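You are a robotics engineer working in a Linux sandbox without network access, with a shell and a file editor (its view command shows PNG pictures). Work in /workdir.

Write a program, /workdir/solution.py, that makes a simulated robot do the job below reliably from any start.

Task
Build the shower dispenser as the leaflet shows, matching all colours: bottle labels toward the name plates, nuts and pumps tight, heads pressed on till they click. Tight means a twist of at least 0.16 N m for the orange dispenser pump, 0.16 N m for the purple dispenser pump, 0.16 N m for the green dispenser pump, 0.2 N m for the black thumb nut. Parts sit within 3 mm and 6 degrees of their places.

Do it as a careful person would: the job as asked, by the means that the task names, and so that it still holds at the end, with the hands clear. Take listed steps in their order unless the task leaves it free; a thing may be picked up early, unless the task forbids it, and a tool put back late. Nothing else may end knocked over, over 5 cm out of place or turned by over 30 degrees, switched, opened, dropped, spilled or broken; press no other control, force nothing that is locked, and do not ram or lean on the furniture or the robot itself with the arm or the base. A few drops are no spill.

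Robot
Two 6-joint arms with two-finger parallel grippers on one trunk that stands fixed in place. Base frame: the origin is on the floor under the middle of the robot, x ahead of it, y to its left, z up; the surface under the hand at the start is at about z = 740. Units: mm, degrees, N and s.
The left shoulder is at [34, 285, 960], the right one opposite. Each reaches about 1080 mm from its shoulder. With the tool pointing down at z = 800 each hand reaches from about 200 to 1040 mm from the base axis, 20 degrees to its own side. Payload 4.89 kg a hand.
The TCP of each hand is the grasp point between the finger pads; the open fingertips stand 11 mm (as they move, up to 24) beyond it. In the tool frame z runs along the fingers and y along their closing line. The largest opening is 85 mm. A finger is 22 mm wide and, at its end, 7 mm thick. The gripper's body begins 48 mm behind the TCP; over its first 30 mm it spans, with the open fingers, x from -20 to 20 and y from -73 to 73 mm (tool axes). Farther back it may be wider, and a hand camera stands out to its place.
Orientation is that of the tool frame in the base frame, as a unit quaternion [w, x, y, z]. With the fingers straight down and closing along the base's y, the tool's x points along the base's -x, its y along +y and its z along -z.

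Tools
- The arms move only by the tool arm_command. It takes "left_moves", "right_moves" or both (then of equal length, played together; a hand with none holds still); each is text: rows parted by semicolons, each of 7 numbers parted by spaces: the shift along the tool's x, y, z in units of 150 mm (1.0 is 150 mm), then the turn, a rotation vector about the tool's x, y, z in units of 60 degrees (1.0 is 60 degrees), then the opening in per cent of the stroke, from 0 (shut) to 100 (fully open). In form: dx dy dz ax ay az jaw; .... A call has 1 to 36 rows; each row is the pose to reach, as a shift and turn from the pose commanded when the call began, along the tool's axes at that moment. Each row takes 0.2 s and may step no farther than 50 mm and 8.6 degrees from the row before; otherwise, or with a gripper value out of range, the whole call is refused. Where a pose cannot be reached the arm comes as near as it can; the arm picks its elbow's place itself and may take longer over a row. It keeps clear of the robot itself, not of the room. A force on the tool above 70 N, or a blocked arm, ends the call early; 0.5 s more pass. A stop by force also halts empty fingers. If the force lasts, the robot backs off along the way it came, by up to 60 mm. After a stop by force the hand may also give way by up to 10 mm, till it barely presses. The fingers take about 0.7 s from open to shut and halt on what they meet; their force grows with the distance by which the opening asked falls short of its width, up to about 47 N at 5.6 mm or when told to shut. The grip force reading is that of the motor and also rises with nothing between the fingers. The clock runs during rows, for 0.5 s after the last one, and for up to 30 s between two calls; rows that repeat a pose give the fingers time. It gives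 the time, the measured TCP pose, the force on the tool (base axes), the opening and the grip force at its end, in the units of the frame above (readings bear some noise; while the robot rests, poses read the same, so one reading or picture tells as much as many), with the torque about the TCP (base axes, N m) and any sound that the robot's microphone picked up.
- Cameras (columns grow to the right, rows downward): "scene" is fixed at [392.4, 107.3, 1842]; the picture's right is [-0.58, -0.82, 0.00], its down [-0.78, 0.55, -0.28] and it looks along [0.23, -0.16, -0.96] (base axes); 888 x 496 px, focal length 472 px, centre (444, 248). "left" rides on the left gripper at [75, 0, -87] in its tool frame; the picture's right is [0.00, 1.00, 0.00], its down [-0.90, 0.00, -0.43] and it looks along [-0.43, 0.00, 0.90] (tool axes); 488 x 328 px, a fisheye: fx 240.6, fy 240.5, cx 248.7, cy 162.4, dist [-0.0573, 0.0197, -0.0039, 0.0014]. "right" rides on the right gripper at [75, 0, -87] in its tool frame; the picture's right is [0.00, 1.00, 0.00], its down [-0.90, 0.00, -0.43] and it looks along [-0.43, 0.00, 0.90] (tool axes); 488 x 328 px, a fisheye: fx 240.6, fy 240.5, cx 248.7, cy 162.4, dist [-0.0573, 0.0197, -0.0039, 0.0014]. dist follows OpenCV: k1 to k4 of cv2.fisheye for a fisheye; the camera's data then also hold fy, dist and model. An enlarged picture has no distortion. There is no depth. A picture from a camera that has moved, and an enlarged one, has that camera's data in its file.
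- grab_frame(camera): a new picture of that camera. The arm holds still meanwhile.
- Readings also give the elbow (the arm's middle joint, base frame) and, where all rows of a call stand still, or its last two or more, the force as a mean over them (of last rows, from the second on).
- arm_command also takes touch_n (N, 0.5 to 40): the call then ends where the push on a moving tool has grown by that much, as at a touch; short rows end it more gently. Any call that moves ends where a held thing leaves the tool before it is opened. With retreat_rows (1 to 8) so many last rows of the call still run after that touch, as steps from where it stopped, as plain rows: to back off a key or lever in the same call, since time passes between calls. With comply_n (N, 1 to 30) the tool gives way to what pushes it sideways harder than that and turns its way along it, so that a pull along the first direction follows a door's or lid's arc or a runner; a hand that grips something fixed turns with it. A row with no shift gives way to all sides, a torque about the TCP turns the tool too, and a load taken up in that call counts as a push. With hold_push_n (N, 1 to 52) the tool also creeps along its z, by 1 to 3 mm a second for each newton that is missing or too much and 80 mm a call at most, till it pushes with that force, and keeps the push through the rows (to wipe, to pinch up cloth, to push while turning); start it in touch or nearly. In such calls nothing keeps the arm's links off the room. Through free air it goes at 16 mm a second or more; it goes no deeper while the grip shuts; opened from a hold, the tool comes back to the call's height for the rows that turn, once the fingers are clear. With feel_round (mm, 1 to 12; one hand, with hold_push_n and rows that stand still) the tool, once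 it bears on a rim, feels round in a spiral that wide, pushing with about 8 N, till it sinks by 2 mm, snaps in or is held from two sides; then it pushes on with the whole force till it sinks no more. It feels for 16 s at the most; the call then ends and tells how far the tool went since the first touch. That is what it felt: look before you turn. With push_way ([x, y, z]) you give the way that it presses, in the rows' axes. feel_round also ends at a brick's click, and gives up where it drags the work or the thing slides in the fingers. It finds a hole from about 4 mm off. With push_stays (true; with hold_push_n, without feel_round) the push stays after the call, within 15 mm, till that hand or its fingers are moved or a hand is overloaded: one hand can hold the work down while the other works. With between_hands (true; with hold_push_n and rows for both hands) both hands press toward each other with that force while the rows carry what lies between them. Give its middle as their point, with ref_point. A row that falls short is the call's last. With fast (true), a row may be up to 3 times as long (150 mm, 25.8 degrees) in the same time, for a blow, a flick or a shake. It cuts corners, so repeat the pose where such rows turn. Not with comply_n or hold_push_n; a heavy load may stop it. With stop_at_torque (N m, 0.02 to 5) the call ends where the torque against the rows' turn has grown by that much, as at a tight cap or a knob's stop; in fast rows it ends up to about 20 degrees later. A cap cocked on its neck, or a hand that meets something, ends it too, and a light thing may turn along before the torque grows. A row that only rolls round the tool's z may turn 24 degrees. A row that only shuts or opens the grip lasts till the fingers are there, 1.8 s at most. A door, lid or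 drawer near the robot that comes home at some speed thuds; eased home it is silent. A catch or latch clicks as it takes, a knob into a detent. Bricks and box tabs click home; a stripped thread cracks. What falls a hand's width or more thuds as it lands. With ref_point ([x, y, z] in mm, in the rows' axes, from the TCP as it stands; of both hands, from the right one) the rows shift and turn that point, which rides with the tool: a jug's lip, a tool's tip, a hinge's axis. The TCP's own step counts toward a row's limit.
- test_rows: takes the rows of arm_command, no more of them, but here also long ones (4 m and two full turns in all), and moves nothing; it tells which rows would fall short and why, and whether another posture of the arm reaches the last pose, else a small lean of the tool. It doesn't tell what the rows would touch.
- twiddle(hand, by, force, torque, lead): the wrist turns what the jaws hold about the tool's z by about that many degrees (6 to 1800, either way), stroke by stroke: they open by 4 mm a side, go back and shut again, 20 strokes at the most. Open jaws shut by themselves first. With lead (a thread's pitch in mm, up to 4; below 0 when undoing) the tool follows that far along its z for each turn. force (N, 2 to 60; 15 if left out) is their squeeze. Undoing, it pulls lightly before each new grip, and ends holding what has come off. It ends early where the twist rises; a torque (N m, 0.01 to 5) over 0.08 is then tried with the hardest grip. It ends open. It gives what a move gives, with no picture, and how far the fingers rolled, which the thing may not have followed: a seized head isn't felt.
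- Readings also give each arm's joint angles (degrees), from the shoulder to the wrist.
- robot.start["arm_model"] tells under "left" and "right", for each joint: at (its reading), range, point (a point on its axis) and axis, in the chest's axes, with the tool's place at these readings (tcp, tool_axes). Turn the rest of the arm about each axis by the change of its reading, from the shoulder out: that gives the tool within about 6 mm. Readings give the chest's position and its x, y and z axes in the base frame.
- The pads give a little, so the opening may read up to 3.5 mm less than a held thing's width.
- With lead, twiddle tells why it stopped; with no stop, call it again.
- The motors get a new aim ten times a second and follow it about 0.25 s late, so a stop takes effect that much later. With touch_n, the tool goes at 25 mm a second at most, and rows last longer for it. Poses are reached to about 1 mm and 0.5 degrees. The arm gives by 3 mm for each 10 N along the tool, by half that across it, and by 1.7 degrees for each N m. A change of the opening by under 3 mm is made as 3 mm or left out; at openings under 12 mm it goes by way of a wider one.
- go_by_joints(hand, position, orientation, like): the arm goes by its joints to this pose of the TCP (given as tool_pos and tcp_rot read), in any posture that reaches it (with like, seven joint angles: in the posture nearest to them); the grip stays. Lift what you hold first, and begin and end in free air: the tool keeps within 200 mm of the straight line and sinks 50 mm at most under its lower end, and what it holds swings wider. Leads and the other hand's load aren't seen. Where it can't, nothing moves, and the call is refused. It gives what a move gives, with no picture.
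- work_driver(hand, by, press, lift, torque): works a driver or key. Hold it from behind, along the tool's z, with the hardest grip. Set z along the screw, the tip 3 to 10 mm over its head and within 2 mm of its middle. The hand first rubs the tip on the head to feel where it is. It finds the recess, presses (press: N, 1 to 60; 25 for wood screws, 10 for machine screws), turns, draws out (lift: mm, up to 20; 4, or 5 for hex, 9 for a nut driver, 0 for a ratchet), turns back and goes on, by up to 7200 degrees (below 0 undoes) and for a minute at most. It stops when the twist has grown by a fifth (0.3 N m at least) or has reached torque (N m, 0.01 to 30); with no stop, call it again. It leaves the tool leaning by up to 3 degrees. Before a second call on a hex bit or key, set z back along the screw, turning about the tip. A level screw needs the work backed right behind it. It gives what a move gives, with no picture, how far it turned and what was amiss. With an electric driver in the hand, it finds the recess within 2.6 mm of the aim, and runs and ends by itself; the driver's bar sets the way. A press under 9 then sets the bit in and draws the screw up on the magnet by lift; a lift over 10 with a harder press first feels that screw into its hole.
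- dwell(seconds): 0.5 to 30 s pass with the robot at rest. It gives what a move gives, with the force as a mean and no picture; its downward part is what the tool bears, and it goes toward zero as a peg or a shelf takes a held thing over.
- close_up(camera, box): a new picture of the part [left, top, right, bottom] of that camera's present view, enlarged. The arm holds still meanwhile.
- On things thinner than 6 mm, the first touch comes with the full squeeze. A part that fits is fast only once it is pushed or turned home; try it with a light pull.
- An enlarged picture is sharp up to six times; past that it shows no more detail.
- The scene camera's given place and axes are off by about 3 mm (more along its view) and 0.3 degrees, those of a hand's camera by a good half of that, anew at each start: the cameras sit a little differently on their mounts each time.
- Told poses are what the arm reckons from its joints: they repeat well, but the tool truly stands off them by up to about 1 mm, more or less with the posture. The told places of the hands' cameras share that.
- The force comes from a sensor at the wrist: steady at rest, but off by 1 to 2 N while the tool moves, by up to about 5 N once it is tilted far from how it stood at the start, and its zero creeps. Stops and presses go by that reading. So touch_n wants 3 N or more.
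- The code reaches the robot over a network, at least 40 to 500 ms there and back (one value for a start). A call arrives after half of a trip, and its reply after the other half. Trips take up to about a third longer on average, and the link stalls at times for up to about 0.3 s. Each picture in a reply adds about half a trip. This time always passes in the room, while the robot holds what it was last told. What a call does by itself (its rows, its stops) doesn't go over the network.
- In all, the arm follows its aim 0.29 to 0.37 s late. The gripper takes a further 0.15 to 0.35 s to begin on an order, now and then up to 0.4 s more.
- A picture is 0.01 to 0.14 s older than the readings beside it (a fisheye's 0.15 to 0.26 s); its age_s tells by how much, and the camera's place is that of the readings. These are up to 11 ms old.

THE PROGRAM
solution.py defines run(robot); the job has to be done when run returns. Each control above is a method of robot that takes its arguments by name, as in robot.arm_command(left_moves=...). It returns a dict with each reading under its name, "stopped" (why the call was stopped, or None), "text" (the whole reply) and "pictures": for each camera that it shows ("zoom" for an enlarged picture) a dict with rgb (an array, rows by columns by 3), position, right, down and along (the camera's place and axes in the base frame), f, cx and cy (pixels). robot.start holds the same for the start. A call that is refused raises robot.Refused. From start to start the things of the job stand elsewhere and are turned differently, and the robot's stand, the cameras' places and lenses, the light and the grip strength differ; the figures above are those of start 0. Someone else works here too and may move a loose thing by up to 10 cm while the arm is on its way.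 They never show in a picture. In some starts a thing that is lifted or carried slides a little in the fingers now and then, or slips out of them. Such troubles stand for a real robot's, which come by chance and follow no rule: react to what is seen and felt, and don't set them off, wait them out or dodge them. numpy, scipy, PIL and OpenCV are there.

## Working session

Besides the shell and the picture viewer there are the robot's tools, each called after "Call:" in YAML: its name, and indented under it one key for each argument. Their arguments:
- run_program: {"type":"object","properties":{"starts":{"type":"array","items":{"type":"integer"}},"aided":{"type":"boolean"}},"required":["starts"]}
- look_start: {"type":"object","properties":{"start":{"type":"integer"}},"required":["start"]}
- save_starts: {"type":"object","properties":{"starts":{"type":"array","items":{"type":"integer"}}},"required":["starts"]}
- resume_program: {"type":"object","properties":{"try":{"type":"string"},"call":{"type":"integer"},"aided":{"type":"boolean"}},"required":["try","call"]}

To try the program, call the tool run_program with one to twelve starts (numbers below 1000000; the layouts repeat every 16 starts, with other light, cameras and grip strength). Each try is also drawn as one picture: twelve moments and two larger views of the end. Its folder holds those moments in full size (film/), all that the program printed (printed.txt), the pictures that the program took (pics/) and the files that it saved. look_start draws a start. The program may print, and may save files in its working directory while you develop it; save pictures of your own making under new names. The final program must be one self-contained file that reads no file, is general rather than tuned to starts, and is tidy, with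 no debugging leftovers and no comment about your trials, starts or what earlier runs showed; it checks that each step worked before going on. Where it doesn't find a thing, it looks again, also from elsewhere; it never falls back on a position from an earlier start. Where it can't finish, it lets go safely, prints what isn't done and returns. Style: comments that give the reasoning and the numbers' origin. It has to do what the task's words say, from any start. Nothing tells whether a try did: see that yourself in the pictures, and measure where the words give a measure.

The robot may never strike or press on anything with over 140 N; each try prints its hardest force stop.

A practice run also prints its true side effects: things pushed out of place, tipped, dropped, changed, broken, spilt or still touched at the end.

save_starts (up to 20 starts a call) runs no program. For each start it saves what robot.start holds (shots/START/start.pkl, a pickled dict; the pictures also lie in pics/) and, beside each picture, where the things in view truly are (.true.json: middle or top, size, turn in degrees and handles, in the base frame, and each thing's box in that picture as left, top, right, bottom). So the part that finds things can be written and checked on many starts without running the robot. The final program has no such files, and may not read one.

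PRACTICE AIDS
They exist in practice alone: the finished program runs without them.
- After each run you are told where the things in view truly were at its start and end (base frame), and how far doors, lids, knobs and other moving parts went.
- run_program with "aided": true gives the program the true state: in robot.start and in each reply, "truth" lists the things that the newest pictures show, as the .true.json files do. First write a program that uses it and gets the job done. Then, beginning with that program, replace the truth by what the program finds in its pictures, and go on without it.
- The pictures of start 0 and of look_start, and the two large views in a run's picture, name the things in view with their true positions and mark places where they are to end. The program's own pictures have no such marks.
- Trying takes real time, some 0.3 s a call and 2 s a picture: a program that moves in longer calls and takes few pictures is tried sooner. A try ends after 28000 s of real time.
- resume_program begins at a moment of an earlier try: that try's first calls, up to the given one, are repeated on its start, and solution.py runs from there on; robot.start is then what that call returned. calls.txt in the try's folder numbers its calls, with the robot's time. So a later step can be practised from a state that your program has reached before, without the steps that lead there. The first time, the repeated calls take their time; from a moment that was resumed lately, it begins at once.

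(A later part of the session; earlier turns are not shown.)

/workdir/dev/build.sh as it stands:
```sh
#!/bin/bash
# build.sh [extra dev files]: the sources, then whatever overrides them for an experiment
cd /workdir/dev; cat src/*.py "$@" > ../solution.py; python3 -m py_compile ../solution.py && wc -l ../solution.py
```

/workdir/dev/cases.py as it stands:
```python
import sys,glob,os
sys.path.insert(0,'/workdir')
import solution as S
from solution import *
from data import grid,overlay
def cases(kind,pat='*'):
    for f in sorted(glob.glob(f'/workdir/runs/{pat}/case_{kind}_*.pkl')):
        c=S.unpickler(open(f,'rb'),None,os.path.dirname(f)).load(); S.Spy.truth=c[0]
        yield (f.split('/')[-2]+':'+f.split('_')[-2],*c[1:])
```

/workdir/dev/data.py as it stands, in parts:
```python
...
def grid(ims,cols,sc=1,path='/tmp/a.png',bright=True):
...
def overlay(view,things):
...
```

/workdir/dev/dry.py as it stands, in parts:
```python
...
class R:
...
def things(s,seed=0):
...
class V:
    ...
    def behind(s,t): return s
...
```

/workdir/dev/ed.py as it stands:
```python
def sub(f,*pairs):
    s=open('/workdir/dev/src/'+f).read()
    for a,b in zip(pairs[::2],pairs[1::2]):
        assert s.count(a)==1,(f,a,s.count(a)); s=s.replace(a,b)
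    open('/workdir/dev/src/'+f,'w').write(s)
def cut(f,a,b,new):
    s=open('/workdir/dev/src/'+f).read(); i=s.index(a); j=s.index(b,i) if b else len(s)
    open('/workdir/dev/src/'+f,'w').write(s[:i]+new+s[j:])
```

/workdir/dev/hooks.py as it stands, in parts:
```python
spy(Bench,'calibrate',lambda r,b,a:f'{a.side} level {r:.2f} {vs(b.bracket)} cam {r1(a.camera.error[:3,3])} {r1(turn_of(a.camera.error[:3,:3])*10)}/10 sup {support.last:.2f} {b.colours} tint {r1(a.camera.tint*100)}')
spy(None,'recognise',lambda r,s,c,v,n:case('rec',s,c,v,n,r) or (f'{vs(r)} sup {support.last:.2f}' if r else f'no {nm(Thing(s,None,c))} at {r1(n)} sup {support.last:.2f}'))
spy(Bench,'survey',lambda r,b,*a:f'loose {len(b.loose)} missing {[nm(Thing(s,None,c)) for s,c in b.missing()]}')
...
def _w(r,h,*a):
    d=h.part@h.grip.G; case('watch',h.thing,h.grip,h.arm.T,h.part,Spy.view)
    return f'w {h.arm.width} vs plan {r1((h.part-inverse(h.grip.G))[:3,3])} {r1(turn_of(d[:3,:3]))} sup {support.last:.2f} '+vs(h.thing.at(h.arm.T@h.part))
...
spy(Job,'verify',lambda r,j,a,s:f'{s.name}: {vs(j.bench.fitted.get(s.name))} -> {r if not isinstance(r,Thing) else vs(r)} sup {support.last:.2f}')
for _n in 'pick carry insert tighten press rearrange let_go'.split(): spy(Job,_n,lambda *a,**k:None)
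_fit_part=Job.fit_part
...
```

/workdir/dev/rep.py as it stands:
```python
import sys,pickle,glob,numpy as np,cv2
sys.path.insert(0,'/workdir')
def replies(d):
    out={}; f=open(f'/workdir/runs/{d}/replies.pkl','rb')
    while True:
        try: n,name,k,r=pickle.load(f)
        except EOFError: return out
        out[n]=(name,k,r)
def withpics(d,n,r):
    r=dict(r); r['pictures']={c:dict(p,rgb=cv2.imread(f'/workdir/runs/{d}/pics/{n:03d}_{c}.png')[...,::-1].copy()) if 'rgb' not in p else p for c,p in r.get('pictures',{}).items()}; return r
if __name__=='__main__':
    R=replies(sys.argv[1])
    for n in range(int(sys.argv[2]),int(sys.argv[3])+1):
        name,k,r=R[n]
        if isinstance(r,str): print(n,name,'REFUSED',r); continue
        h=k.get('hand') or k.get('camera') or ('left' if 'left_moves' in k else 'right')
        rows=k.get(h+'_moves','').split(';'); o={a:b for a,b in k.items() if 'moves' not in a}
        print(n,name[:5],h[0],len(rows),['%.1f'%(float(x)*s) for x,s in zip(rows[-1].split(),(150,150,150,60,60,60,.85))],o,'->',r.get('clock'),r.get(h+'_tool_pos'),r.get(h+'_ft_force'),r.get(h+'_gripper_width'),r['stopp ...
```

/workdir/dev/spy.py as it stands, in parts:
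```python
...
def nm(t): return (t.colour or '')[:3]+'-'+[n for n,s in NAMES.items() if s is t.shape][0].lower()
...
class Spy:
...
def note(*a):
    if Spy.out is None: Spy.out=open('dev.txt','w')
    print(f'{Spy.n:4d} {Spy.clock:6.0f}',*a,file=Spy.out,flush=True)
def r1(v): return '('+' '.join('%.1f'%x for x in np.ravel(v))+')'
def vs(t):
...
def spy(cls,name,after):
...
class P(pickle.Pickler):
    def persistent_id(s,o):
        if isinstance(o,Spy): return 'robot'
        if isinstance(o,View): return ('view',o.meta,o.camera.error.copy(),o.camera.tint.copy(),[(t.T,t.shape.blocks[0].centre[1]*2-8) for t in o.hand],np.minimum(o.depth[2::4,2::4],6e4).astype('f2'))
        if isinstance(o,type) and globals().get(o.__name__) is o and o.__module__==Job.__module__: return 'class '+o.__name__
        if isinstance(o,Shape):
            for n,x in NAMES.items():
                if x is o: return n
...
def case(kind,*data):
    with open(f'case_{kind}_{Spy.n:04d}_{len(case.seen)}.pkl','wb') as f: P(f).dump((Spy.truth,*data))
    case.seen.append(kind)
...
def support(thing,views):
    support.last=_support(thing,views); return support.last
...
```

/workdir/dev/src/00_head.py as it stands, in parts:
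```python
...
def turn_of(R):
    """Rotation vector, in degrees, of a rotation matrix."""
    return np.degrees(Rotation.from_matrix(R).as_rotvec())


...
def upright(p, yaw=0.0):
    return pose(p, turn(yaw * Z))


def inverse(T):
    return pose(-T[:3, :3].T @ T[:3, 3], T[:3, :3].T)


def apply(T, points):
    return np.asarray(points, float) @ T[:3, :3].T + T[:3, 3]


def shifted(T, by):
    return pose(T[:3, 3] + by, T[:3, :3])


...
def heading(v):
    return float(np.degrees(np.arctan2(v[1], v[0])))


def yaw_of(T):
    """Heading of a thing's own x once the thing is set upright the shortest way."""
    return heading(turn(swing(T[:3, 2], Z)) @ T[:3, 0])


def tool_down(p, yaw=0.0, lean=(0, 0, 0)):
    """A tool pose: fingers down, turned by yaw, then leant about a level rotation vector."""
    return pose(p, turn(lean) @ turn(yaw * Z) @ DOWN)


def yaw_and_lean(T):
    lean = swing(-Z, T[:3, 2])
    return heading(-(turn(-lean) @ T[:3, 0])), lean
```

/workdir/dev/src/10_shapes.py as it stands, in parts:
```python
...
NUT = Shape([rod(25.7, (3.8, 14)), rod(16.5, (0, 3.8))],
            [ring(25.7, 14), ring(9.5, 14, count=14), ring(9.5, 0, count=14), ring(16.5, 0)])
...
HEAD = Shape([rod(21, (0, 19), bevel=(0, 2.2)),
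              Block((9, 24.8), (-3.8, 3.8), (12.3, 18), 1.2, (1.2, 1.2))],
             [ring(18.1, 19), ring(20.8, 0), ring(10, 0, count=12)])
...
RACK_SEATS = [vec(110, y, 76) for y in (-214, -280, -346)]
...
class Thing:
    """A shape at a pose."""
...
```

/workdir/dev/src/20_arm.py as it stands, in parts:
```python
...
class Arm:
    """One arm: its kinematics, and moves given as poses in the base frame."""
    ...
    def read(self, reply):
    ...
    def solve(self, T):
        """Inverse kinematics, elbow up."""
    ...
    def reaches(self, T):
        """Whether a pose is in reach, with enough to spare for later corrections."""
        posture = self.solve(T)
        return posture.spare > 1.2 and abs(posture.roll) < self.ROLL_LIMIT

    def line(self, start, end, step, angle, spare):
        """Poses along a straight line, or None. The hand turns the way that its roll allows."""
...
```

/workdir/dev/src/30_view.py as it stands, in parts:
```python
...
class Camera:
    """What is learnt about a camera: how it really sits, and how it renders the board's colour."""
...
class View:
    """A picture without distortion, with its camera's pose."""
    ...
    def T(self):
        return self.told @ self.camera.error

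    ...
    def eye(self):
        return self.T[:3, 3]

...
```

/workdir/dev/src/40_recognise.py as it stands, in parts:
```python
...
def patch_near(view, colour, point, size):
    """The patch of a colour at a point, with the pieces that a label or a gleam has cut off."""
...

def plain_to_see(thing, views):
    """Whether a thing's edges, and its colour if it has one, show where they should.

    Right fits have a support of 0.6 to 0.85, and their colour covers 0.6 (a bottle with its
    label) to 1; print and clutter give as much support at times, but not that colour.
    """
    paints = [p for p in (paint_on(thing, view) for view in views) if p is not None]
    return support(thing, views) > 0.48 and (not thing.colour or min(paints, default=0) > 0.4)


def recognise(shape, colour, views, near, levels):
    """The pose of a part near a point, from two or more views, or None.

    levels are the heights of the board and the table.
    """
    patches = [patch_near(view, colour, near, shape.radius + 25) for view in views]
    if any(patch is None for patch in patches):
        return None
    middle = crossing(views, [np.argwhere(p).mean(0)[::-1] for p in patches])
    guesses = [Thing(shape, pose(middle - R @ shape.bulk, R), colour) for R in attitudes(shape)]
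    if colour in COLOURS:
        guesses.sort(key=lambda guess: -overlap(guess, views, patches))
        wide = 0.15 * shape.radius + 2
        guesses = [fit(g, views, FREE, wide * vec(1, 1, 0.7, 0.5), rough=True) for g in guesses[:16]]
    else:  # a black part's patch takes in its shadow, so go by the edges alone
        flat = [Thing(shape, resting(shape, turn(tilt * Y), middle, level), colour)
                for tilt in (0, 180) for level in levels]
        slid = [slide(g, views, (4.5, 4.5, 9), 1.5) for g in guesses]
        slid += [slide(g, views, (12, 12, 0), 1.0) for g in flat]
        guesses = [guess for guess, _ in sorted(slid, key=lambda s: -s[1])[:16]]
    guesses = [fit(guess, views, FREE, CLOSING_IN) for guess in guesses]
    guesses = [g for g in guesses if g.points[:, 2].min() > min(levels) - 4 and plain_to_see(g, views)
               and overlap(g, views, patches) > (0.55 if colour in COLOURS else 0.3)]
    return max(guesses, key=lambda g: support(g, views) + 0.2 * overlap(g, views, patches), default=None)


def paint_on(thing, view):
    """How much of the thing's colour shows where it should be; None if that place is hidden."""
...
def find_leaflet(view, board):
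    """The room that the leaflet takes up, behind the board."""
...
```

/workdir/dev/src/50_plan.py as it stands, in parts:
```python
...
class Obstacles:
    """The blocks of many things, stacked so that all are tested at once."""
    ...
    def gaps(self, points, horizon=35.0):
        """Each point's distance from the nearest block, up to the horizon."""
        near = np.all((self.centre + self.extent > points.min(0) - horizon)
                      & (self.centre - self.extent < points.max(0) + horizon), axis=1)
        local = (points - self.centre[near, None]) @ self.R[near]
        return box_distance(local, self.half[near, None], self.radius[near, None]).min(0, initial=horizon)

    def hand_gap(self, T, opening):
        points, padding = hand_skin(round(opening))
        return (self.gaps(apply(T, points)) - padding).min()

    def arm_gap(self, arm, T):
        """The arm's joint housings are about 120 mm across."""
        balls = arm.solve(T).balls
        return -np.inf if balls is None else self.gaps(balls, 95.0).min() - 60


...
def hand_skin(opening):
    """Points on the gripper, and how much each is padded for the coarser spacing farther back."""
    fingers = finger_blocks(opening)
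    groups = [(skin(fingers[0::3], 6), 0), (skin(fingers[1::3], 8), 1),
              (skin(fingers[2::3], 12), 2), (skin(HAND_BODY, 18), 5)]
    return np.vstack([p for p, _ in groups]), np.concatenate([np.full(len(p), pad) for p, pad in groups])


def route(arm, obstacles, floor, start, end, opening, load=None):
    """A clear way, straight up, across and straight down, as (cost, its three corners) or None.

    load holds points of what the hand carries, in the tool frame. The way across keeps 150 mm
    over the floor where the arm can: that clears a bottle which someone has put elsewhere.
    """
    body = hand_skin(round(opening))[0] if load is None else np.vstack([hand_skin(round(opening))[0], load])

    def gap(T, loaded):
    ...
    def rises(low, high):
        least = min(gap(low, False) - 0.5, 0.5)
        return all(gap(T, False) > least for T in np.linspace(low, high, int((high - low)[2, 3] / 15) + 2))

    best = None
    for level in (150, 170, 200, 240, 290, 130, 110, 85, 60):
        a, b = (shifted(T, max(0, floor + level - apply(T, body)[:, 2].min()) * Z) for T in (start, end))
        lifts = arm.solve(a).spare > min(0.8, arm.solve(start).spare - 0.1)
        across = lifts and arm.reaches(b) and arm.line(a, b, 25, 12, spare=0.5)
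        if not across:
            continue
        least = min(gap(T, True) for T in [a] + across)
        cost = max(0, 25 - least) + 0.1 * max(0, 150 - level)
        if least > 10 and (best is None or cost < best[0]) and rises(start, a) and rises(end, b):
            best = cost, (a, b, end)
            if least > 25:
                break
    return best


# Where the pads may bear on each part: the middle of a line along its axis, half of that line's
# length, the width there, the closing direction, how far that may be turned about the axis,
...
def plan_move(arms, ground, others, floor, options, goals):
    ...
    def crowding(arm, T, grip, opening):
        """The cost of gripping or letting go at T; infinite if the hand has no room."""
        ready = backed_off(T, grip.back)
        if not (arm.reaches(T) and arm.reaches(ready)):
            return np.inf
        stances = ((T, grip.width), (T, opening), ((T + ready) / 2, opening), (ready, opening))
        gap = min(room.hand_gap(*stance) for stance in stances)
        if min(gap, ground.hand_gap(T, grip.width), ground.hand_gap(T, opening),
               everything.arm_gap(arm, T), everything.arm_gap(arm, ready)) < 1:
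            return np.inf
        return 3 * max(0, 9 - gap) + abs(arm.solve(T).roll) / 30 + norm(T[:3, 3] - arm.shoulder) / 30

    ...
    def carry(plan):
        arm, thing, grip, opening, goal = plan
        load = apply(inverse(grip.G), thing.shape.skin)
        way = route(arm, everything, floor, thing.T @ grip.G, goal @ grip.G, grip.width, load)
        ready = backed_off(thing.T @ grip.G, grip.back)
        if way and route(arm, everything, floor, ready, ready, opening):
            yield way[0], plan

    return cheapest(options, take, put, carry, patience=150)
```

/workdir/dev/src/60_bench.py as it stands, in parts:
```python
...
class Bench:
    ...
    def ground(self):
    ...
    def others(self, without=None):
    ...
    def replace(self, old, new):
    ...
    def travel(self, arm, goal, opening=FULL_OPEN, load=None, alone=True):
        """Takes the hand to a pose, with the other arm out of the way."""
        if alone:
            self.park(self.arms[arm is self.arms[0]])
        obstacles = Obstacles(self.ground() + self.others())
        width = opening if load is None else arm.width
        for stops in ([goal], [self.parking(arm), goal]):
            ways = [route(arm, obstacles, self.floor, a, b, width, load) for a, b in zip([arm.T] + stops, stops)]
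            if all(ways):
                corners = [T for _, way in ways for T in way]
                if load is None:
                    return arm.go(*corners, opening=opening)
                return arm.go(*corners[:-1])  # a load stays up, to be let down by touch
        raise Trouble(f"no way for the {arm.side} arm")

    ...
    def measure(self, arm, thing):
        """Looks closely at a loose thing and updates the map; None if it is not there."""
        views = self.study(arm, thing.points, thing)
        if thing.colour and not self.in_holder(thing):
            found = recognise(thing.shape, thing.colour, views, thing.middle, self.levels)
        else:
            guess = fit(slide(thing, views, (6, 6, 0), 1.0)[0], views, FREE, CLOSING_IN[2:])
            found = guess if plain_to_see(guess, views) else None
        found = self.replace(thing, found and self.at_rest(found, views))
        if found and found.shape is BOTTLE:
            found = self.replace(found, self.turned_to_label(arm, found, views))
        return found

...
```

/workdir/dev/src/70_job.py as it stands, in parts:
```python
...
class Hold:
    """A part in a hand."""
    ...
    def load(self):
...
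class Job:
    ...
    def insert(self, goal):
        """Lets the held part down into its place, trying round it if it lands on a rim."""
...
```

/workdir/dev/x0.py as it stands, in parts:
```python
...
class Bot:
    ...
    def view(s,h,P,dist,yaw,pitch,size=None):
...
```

```bash
cd /workdir/dev; tail -5 /tmp/d1.txt; cat > /tmp/t22.py <<'EOF'
import sys; sys.path.insert(0,'/workdir/dev'); sys.argv=['','-1']
src=open('/workdir/dev/dry.py').read().split('VERB=len')[0]; exec(src)
for s in (2,5,15,10):
    r=R(); r.start=pickle.load(open(f'/workdir/shots/{s}/start.pkl','rb')); B,L=things(s)
    leaf=find_leaflet(View(r.start['pictures']['scene'],Camera()),B)
    print(s,B[:2,3],'leaflet rel',np.round(leaf.T[:3,3]-B[:3,3]),round(heading(leaf.T[:3,1])-90),[(t.colour,np.round(t.T[:3,3]-B[:3,3]).tolist(),round(yaw_of(t.T))) for t in L if t.shape is HEAD])
    a=Arm(r,'right'); O=Obstacles([leaf])
    for at in RACK_SEATS:
        p=B[:3,3]+at+(0,0,26)
        print('   ',[(y,round(O.hand_gap(tool_down(p,y),49)),round(O.arm_gap(a,tool_down(p+(0,0,dz),y))),round(a.solve(tool_down(p+(0,0,dz),y)).spare,1)) for y,dz in((0,0),(90,0),(0,80),(0,140))])
EOF
python3 /tmp/t22.py
```

```text
      orange head right w 21 open 37 tip [-7.2 -1.9  8.6] yaw/lean -30 30 -> -15 30 tilt 0->0
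   done 14 clock 853 cpu 31
start 7 [635.  10.]
      green head right w 35.3 open 51.3 tip [ 8.3 -4.3 10. ] yaw/lean -99 15 -> -15 15 tilt 0->0
   done 14 clock 802 cpu 32
   (added hidden head)
2 [585. -40.] leaflet rel [236. -48.  -9.] 4 [('purple', [-145.0, -339.0, -0.0], 82), ('green', [-50.0, -251.0, -0.0], -19), ('orange', [178.0, -270.0, -9.0], -131)]
    [(0, 30, 35, np.float64(14.0)), (90, 30, 35, np.float64(14.0)), (0, 30, 35, np.float64(15.0)), (0, 30, 35, np.float64(16.0))]
    [(0, 30, 35, np.float64(13.5)), (90, 30, 35, np.float64(13.5)), (0, 30, 35, np.float64(14.5)), (0, 30, 35, np.float64(15.5))]
    [(0, 30, 35, np.float64(13.3)), (90, 30, 35, np.float64(13.3)), (0, 30, 35, np.float64(14.2)), (0, 30, 35, np.float64(15.2))]
5 [735.  10.] leaflet rel [242. -66.  -9.] 12 [('orange', [-24.0, -340.0, -0.0], -180), ('purple', [-175.0, -47.0, -10.0], -30), ('green', [-109.0, -251.0, -0.0], 50)]
    [(0, 30, 35, np.float64(9.3)), (90, 30, 35, np.float64(9.3)), (0, 30, 35, np.float64(7.7)), (0, 30, 35, np.float64(5.9))]
    [(0, 30, 35, np.float64(10.6)), (90, 30, 35, np.float64(10.6)), (0, 30, 35, np.float64(8.9)), (0, 30, 35, np.float64(7.2))]
    [(0, 30, 35, np.float64(11.4)), (90, 30, 35, np.float64(11.4)), (0, 30, 35, np.float64(9.7)), (0, 30, 35, np.float64(8.0))]
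15 [685.  60.] leaflet rel [260. -60.  -9.] 0 [('orange', [120.0, -401.0, -10.0], 172), ('purple', [-179.0, 1.0, -10.0], -42), ('green', [20.0, -342.0, -0.0], -150)]
    [(0, 30, 35, np.float64(12.1)), (90, 30, 35, np.float64(12.1)), (0, 30, 35, np.float64(10.4)), (0, 30, 35, np.float64(8.7))]
    [(0, 30, 35, np.float64(13.5)), (90, 30, 35, np.float64(13.5)), (0, 30, 35, np.float64(12.0)), (0, 30, 35, np.float64(10.3))]
    [(0, 30, 35, np.float64(13.9)), (90, 30, 35, np.float64(13.9)), (0, 30, 35, np.float64(13.2)), (0, 30, 35, np.float64(11.4))]
10 [735. -40.] leaflet rel [230. -30.  -9.] -4 [('orange', [-36.0, -360.0, -0.0], -81), ('purple', [-150.0, -140.0, -0.0], 164), ('green', [77.0, -401.0, -10.0], -149)]
    [(0, 30, 35, np.float64(10.3)), (90, 30, 35, np.float64(10.3)), (0, 30, 35, np.float64(8.7)), (0, 30, 35, np.float64(6.9))]
    [(0, 30, 35, np.float64(11.3)), (90, 30, 35, np.float64(11.3)), (0, 30, 35, np.float64(9.6)), (0, 30, 35, np.float64(7.8))]
    [(0, 30, 35, np.float64(11.7)), (90, 30, 35, np.float64(11.7)), (0, 30, 35, np.float64(10.1)), (0, 30, 35, np.float64(8.3))]
```

```bash
cd /workdir/dev; python3 - <<'EOF'
from ed import *
sub('50_plan.py','''        across = lifts and arm.reaches(b) and arm.line(a, b, 25, 12, spare=0.5)
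        if not across:
            continue
''','''        if not (lifts and arm.reaches(b) and gap(b, True) > 10 and gap(a, True) > 10):
            continue
        across = arm.line(a, b, 25, 12, spare=0.5)
        if not across:
            continue
''','patience=150)','patience=1200)')
EOF
./build.sh; cat > /tmp/t23.py <<'EOF'
import sys; sys.path.insert(0,'/workdir/dev'); sys.argv=['','13']
src=open('/workdir/dev/dry.py').read(); a,b=src.split('VERB=len'); exec(a)
old=Bench.travel
def tv(self,arm,goal,*a,**k):
    try: return old(self,arm,goal,*a,**k)
    except Trouble:
        O=Obstacles(self.ground()+self.others()); print(arm.side,arm.T[:3,3],yaw_and_lean(arm.T),arm.solve(arm.T)[::2],'goal',goal[:3,3],yaw_and_lean(goal),arm.solve(goal)[::2],k)
        for dz in range(0,200,20): T=shifted(arm.T,dz*Z); print(dz,round(O.hand_gap(T,85),1),round(O.hand_gap(T,arm.width),1),round(O.arm_gap(arm,T),1),arm.solve(T)[::2])
        sys.exit()
Bench.travel=tv
exec('VERB=len'+b)
EOF
python3 /tmp/t23.py; python3 dry.py 5
```

```text
1947 ../solution.py
start 13 [735. -40.]
      None spacer left w 15 open 31 tip [-3.8  1.  69.5] yaw/lean -15 15 -> -75 15 tilt 0->0
      green head right w 35.3 open 51.3 tip [ 6.3 -2.9 15. ] yaw/lean 49 15 -> 0 0 tilt 90->90
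      green head right w 35.3 open 51.3 tip [ 6.1 -3.8 12.7] yaw/lean 0 30 -> -75 60 tilt 90->0
right [ 730.45010257 -412.07456149  787.40820508] (-74.99999999999999, array([57.95554958, 15.52914271, -0.        ])) (np.float64(-30.518553898104678), np.float64(5.791120200915998)) goal [ 782.21720193 -341.08915699  907.        ] (-90.0, array([0., 0., 0.])) (np.float64(-85.61490723330104), np.float64(14.874527029064458)) {}
0 10.4 10.4 7.8 (np.float64(-30.518553898104678), np.float64(5.791120200915998))
20 10.5 16.0 7.8 (np.float64(-30.518553898104678), np.float64(5.791120200915998))
40 10.8 23.0 7.8 (np.float64(-30.518553898104678), np.float64(5.791120200915998))
60 21.3 30.0 7.8 (np.float64(-30.518553898104678), np.float64(5.791120200915998))
80 30.0 30.0 7.8 (np.float64(-30.518553898104678), np.float64(5.791120200915998))
100 30.0 30.0 7.8 (np.float64(-30.518553898104678), np.float64(5.791120200915998))
120 30.0 30.0 7.8 (np.float64(-30.518553898104678), np.float64(5.791120200915998))
140 30.0 30.0 7.8 (np.float64(-30.518553898104678), np.float64(5.791120200915998))
160 30.0 30.0 7.8 (np.float64(-30.518553898104678), np.float64(5.791120200915998))
180 30.0 30.0 7.8 (np.float64(-30.518553898104678), np.float64(5.791120200915998))
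start 5 [735.  10.]
      None spacer left w 15 open 31 tip [-3.8  1.  69.5] yaw/lean -15 15 -> -75 15 tilt 0->0
      black nut left w 26 open 42 tip [ 0.8 -2.9  9. ] yaw/lean 49 15 -> -0 0 tilt 90->90
      black nut left w 26 open 42 tip [ 1.1 -4.2 13.4] yaw/lean -0 30 -> 15 60 tilt 90->0
      orange pump right w 33 open 49 tip [-6.7 -1.8  6.7] yaw/lean 15 15 -> 15 15 tilt 0->0
      purple head right w 21 open 37 tip [-9.5 -2.6  7.5] yaw/lean 165 15 -> 15 15 tilt 0->0
   done 14 clock 872 cpu 25
```

```bash
cd /workdir/dev; python3 - <<'EOF'
from ed import *
cut('50_plan.py','def route(','# Where the pads may bear','''def route(arm, obstacles, floor, start, end, openings, load=None):
    """A clear way, straight up, across and straight down, as (cost, its three corners) or None.

    openings are those on the way up and after it; load holds points of what the hand carries,
    in the tool frame. The way across keeps 150 mm over the floor where the arm can: that clears
    a bottle which someone has put elsewhere.
    """
    body = hand_skin(round(openings[1]))[0]
    body = body if load is None else np.vstack([body, load])

    def gap(T, opening=openings[1], loaded=load is not None):
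        carried = obstacles.gaps(apply(T, load)).min() if loaded else np.inf
        return min(obstacles.hand_gap(T, opening), obstacles.arm_gap(arm, T), carried)

    def rises(low, high, opening):
        least = min(gap(low, opening, False) - 0.5, 0.5)
        poses = np.linspace(low, high, int((high - low)[2, 3] / 15) + 2)
        return all(gap(T, opening, False) > least for T in poses)

    best = None
    for level in (150, 170, 200, 240, 290, 135, 110, 85, 60):
        a, b = (shifted(T, max(0, floor + level - apply(T, body)[:, 2].min()) * Z) for T in (start, end))
        lifts = arm.solve(a).spare > min(0.8, arm.solve(start).spare - 0.1)
        if not (lifts and arm.reaches(b) and gap(b) > 10):
            continue
        needed = np.clip(gap(a) - 1, 2, 10)  # a hand that starts in a tight spot has to get out
        across = gap(a) > needed and arm.line(a, b, 25, 12, spare=0.5)
        if not across:
            continue
        least = min(gap(T) for T in [a] + across)
        cost = 2 * max(0, 25 - least) + 0.1 * max(0, 150 - level)
        if (least > needed and (best is None or cost < best[0])
                and rises(start, a, openings[0]) and rises(end, b, openings[1])):
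            best = cost, (a, b, end)
            if least > 25:
                break
    return best


''')
sub('50_plan.py','''        if min(gap, ground.hand_gap(T, grip.width), ground.hand_gap(T, opening),
               everything.arm_gap(arm, T), everything.arm_gap(arm, ready)) < 1:
            return np.inf
''','''        if (min(gap, ground.hand_gap(T, grip.width), ground.hand_gap(T, opening)) < 1
                or min(everything.arm_gap(arm, T), everything.arm_gap(arm, ready)) < 12):
            return np.inf
''','goal @ grip.G, grip.width, load)','goal @ grip.G, [grip.width] * 2, load)','ready, ready, opening)','ready, ready, [opening] * 2)')
sub('60_bench.py','''        width = opening if load is None else arm.width
''','''        openings = (arm.width, opening if load is None else arm.width)
''','a, b, width, load)','a, b, openings, load)')
h=open('hooks.py').read()
i=h.index("def _w(");j=h.index("for _n in")
h=h[:i]+'''_watch=Hold.watch
def watch(h):
    before=h.part.copy(),None if h.sighted is None else h.sighted.copy()
    try: _watch(h)
    except Trouble as e: note('  ! watch',e); raise
    case('watch',h.thing,h.grip,h.arm.T,before,h.part,Spy.view)
    d=h.part@inverse(before[0])
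    note('watch',f'w {h.arm.width}','' if np.allclose(d,np.eye(4)) else f'SLIP {r1((h.part-before[0])[[0,2],3])} {r1(turn_of(d[:3,:3])[1])}',f'sup {support(h.thing.at(h.arm.T@h.sighted),[Spy.view.behind([])]):.2f}',vs(h.thing.at(h.arm.T@h.part)))
Hold.watch=watch
spy(Job,'lower',lambda r,j,*a,**k:f'{r:.1f}')
_pts=plain_to_see
def plain_to_see(thing,views):
    plain_to_see.last=(thing,views); return _pts(thing,views)
def _in(r,j,s):
    t,v=plain_to_see.last; case('insp',j.bench.fitted[s.name],v,t)
    return f'{s.name}: high {r[0]:.1f} turned {r[1]:.1f} {vs(t)} sup {support(t,v):.2f} paint {[round(paint_on(t,x) or -1,2) for x in v] if t.colour else ""}'
spy(Job,'inspect',_in)
'''+h[j:].replace("'pick carry insert tighten press rearrange let_go'","'pick carry insert tighten press rearrange let_go regrip put_down'")
h=h.replace("lambda r,s,c,v,n:case('rec',s,c,v,n,r) or (f'{vs(r)} sup {support.last:.2f}'","lambda r,s,c,v,n,l:case('rec',s,c,v,n,l,r) or (f'{vs(r)} sup {support(r,v):.2f}'").replace(" at {r1(n)} sup {support.last:.2f}'"," at {r1(n)}'")
open('hooks.py','w').write(h)
EOF
./build.sh spy.py hooks.py; cat > /tmp/t20.py <<'EOF'
import sys; sys.path.insert(0,'/workdir/dev')
from cases import *
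for tag,shape,col,views,near,r in cases('rec','010*'):
    b=recognise.__closure__[[c.cell_contents for c in recognise.__closure__].index([c.cell_contents for c in recognise.__closure__ if getattr(c.cell_contents,'__name__','')=='recognise'][0])].cell_contents(shape,col,views,near,(749,740))
    if shape is NUT or not b or not r: print(tag,bool(r),vs(b)[:110] if b else '',b and [round(paint_on(b,v) or -1,2) for v in views])
    elif min(paint_on(b,v) or 1 for v in views)<.75: print(tag,nm(b),[round(paint_on(b,v) or -1,2) for v in views])
EOF
python3 /tmp/t20.py | grep -v 'False  None'; ./build.sh; python3 dry.py 13,3 | uniq -c
```

```text
2084 ../solution.py
010_start1:0065 True bla-nut (689.5 309.9 755.5) yaw 151.1 tilt 0.4 | err (0.5 -0.1 -0.5) ttilt 0 [1.0, 0.99]
010_start1:0070 True bla-nut (575.0 -355.3 755.5) yaw -168.6 tilt 0.7 | err (-0.0 -0.3 -0.5) ttilt 0 [0.99, 0.94]
010_start1:0228 True bla-nut (689.8 310.3 755.8) yaw 98.9 tilt 0.3 | err (0.8 0.3 -0.2) ttilt 0 [1.0, 0.99]
010_start1:0257 True bla-nut (574.8 -355.4 755.2) yaw 134.7 tilt 0.7 | err (-0.2 -0.4 -0.8) ttilt 0 [0.99, 0.95]
010_start1:0277 False bla-nut (652.1 -354.0 755.4) yaw -0.3 tilt 0.7 | err (0.1 0.0 -0.6) ttilt 0 [0.99, 0.93]
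010_start1:0329 False bla-nut (652.2 -354.0 755.5) yaw -0.7 tilt 0.2 | err (0.2 0.0 -0.5) ttilt 0 [0.99, 0.94]
010_start1:0353 False bla-nut (652.4 -354.0 755.2) yaw -173.1 tilt 0.2 | err (0.4 0.0 -0.8) ttilt 0 [0.99, 0.95]
010_start1:0413 False bla-nut (652.5 -353.8 755.1) yaw -168.5 tilt 0.2 | err (0.5 0.2 -0.9) ttilt 0 [0.99, 0.96]
010_start1:0437 False bla-nut (652.4 -353.8 755.4) yaw -158.6 tilt 0.4 | err (0.4 0.2 -0.6) ttilt 0 [0.99, 0.94]
010_start1:0495 False bla-nut (652.4 -353.9 755.1) yaw -173.0 tilt 0.5 | err (0.4 0.1 -0.9) ttilt 0 [0.99, 0.94]
010_start11:0064 False bla-nut (620.5 -349.5 747.5) yaw -168.4 tilt 4.6 | err (2.5 4.5 -8.5) ttilt 0 [0.51, 1.0]
010_start11:0069 True bla-nut (586.2 269.1 756.9) yaw -141.3 tilt 0.2 | err (0.2 0.1 0.9) ttilt 0 [0.99, 0.95]
010_start11:0231 True bla-nut (586.4 269.0 756.1) yaw -80.9 tilt 1.5 | err (0.4 0.0 0.1) ttilt 0 [0.98, 0.99]
010_start11:0270 False bla-nut (618.3 -354.2 755.7) yaw 62.1 tilt 1.0 | err (0.3 -0.2 -0.3) ttilt 0 [0.99, 0.98]
010_start11:0294 True bla-nut (618.1 -354.4 755.7) yaw 16.3 tilt 0.2 | err (0.1 -0.4 -0.3) ttilt 0 [0.98, 0.99]
010_start11:0298 True bla-nut (618.2 -354.4 755.3) yaw 80.9 tilt 0.5 | err (0.2 -0.4 -0.7) ttilt 0 [0.99, 0.98]
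010_start4:0065 True bla-nut (506.7 71.9 747.0) yaw 41.0 tilt 0.5 | err (-0.3 0.9 -0.0) ttilt 0 [0.99, 0.9]
010_start4:0070 True bla-nut (563.5 -352.0 755.6) yaw -44.5 tilt 0.6 | err (-0.5 0.0 -0.4) ttilt 0 [0.99, 0.97]
1952 ../solution.py
      1 start 13 [735. -40.]
      1       None spacer left w 15 open 31 tip [-3.8  1.  69.5] yaw/lean -15 15 -> -75 15 tilt 0->0
      1       green head right w 35.3 open 51.3 tip [ 6.3 -2.9 15. ] yaw/lean 49 15 -> 0 0 tilt 90->90
      1       green head right w 35.3 open 51.3 tip [ 6.1 -3.8 12.7] yaw/lean 0 30 -> -105 60 tilt 90->0
      1    done 14 clock 878 cpu 24
      1 start 3 [635.  60.]
      1       purple bottle left w 44 open 60 tip [ 0.  14.5 74.1] yaw/lean 90 15 -> 30 75 tilt 90->0
      1    done 14 clock 818 cpu 30
```

```bash
cd /workdir/dev; ./build.sh spy.py hooks.py; cat > /tmp/t24.py <<'EOF'
import sys; sys.path.insert(0,'/workdir/dev')
from cases import *
for tag,shape,col,views,near,r in cases('rec','010_start11'):
    if tag[-4:]!='0064': continue
    t=Thing(NUT,upright((618.2,-354.3,748.7)),'black'); ims=[]
    for v in views:
        p=patch_near(v,col,near,shape.radius+25); im=overlay(v,[t]); ims.append(im); im=im.copy(); im[p]=im[p]//2+np.array([0,90,0],'u1'); ims.append(im); print(v.eye,v.file,support(t,[v]))
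    grid(ims,4,.7,bright=False)
EOF
python3 /tmp/t24.py;  python3 rep.py 010_start11 60 64
```

```text
2084 ../solution.py
[ 618.23502488 -229.54490565  990.58260696] 083_zoom.png 0.5947883129119873
[ 556.04013622 -469.52752958  992.8673646 ] 085_zoom.png 0.6971046924591064
60 close r 1 [] {'camera': 'right', 'box': [92, 20, 174, 112]} -> None None None None 
61 arm_c r 11 ['97.1', '63.3', '-0.4', '0.1', '0.0', '-0.2', '85.0'] {} -> 156.7 [693.7, -228.7, 905.8] [0.1, -0.2, -0.2] 85.2 
62 close r 1 [] {'camera': 'right', 'box': [93, 20, 175, 112]} -> None None None None 
63 arm_c r 14 ['62.6', '-238.3', '0.3', '-0.3', '0.2', '-0.3', '85.0'] {} -> 161.1 [630.7, -467.7, 907.2] [-0.3, -0.3, -0.1] 85.2 
64 close r 1 [] {'camera': 'right', 'box': [304, 74, 387, 164]} -> None None None None 
```

View /tmp/a.png

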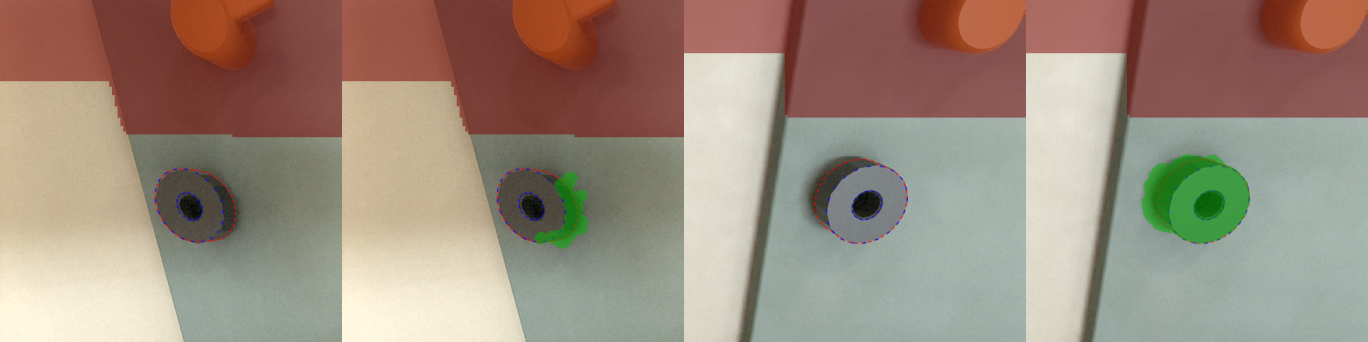

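```bash
cd /workdir/dev; python3 - <<'EOF'
from ed import *
cut('40_recognise.py','def plain_to_see','def recognise','''def plain_to_see(thing, views):
    """Whether a thing's edges, and its colour if it has one, show where they should.

    Right fits have a support of 0.55 to 0.85 in each view. Print and clutter give as much at
    times, but not the colour; that may in turn be lost to a gleam in one of the views.
    """
    supports = [s for s in (support(thing, [view]) for view in views) if s > 0] or [0]
    if min(supports) < 0.42 or np.mean(supports) < 0.5:
        return False
    paints = [paint_on(thing, view) for view in views] if thing.colour else [1]
    return np.mean([p for p in paints if p is not None] or [0]) > 0.45


''')
EOF
./build.sh spy.py hooks.py; python3 /tmp/t20.py | grep -v 'False  None' | grep -v True | cut -c1-130
```

```text
2087 ../solution.py
010_start1:0277 False bla-nut (652.1 -354.0 755.4) yaw -0.3 tilt 0.7 | err (0.1 0.0 -0.6) ttilt 0 [0.99, 0.93]
010_start1:0329 False bla-nut (652.2 -354.0 755.5) yaw -0.7 tilt 0.2 | err (0.2 0.0 -0.5) ttilt 0 [0.99, 0.94]
010_start1:0353 False bla-nut (652.4 -354.0 755.2) yaw -173.1 tilt 0.2 | err (0.4 0.0 -0.8) ttilt 0 [0.99, 0.95]
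010_start1:0413 False bla-nut (652.5 -353.8 755.1) yaw -168.5 tilt 0.2 | err (0.5 0.2 -0.9) ttilt 0 [0.99, 0.96]
010_start1:0437 False bla-nut (652.4 -353.8 755.4) yaw -158.6 tilt 0.4 | err (0.4 0.2 -0.6) ttilt 0 [0.99, 0.94]
010_start1:0495 False bla-nut (652.4 -353.9 755.1) yaw -173.0 tilt 0.5 | err (0.4 0.1 -0.9) ttilt 0 [0.99, 0.94]
010_start11:0064 False bla-nut (618.4 -354.2 755.7) yaw 8.2 tilt 0.7 | err (0.4 -0.2 -0.3) ttilt 0 [0.38, 0.99]
010_start11:0270 False bla-nut (618.3 -354.2 755.7) yaw 62.1 tilt 1.0 | err (0.3 -0.2 -0.3) ttilt 0 [0.99, 0.98]
```

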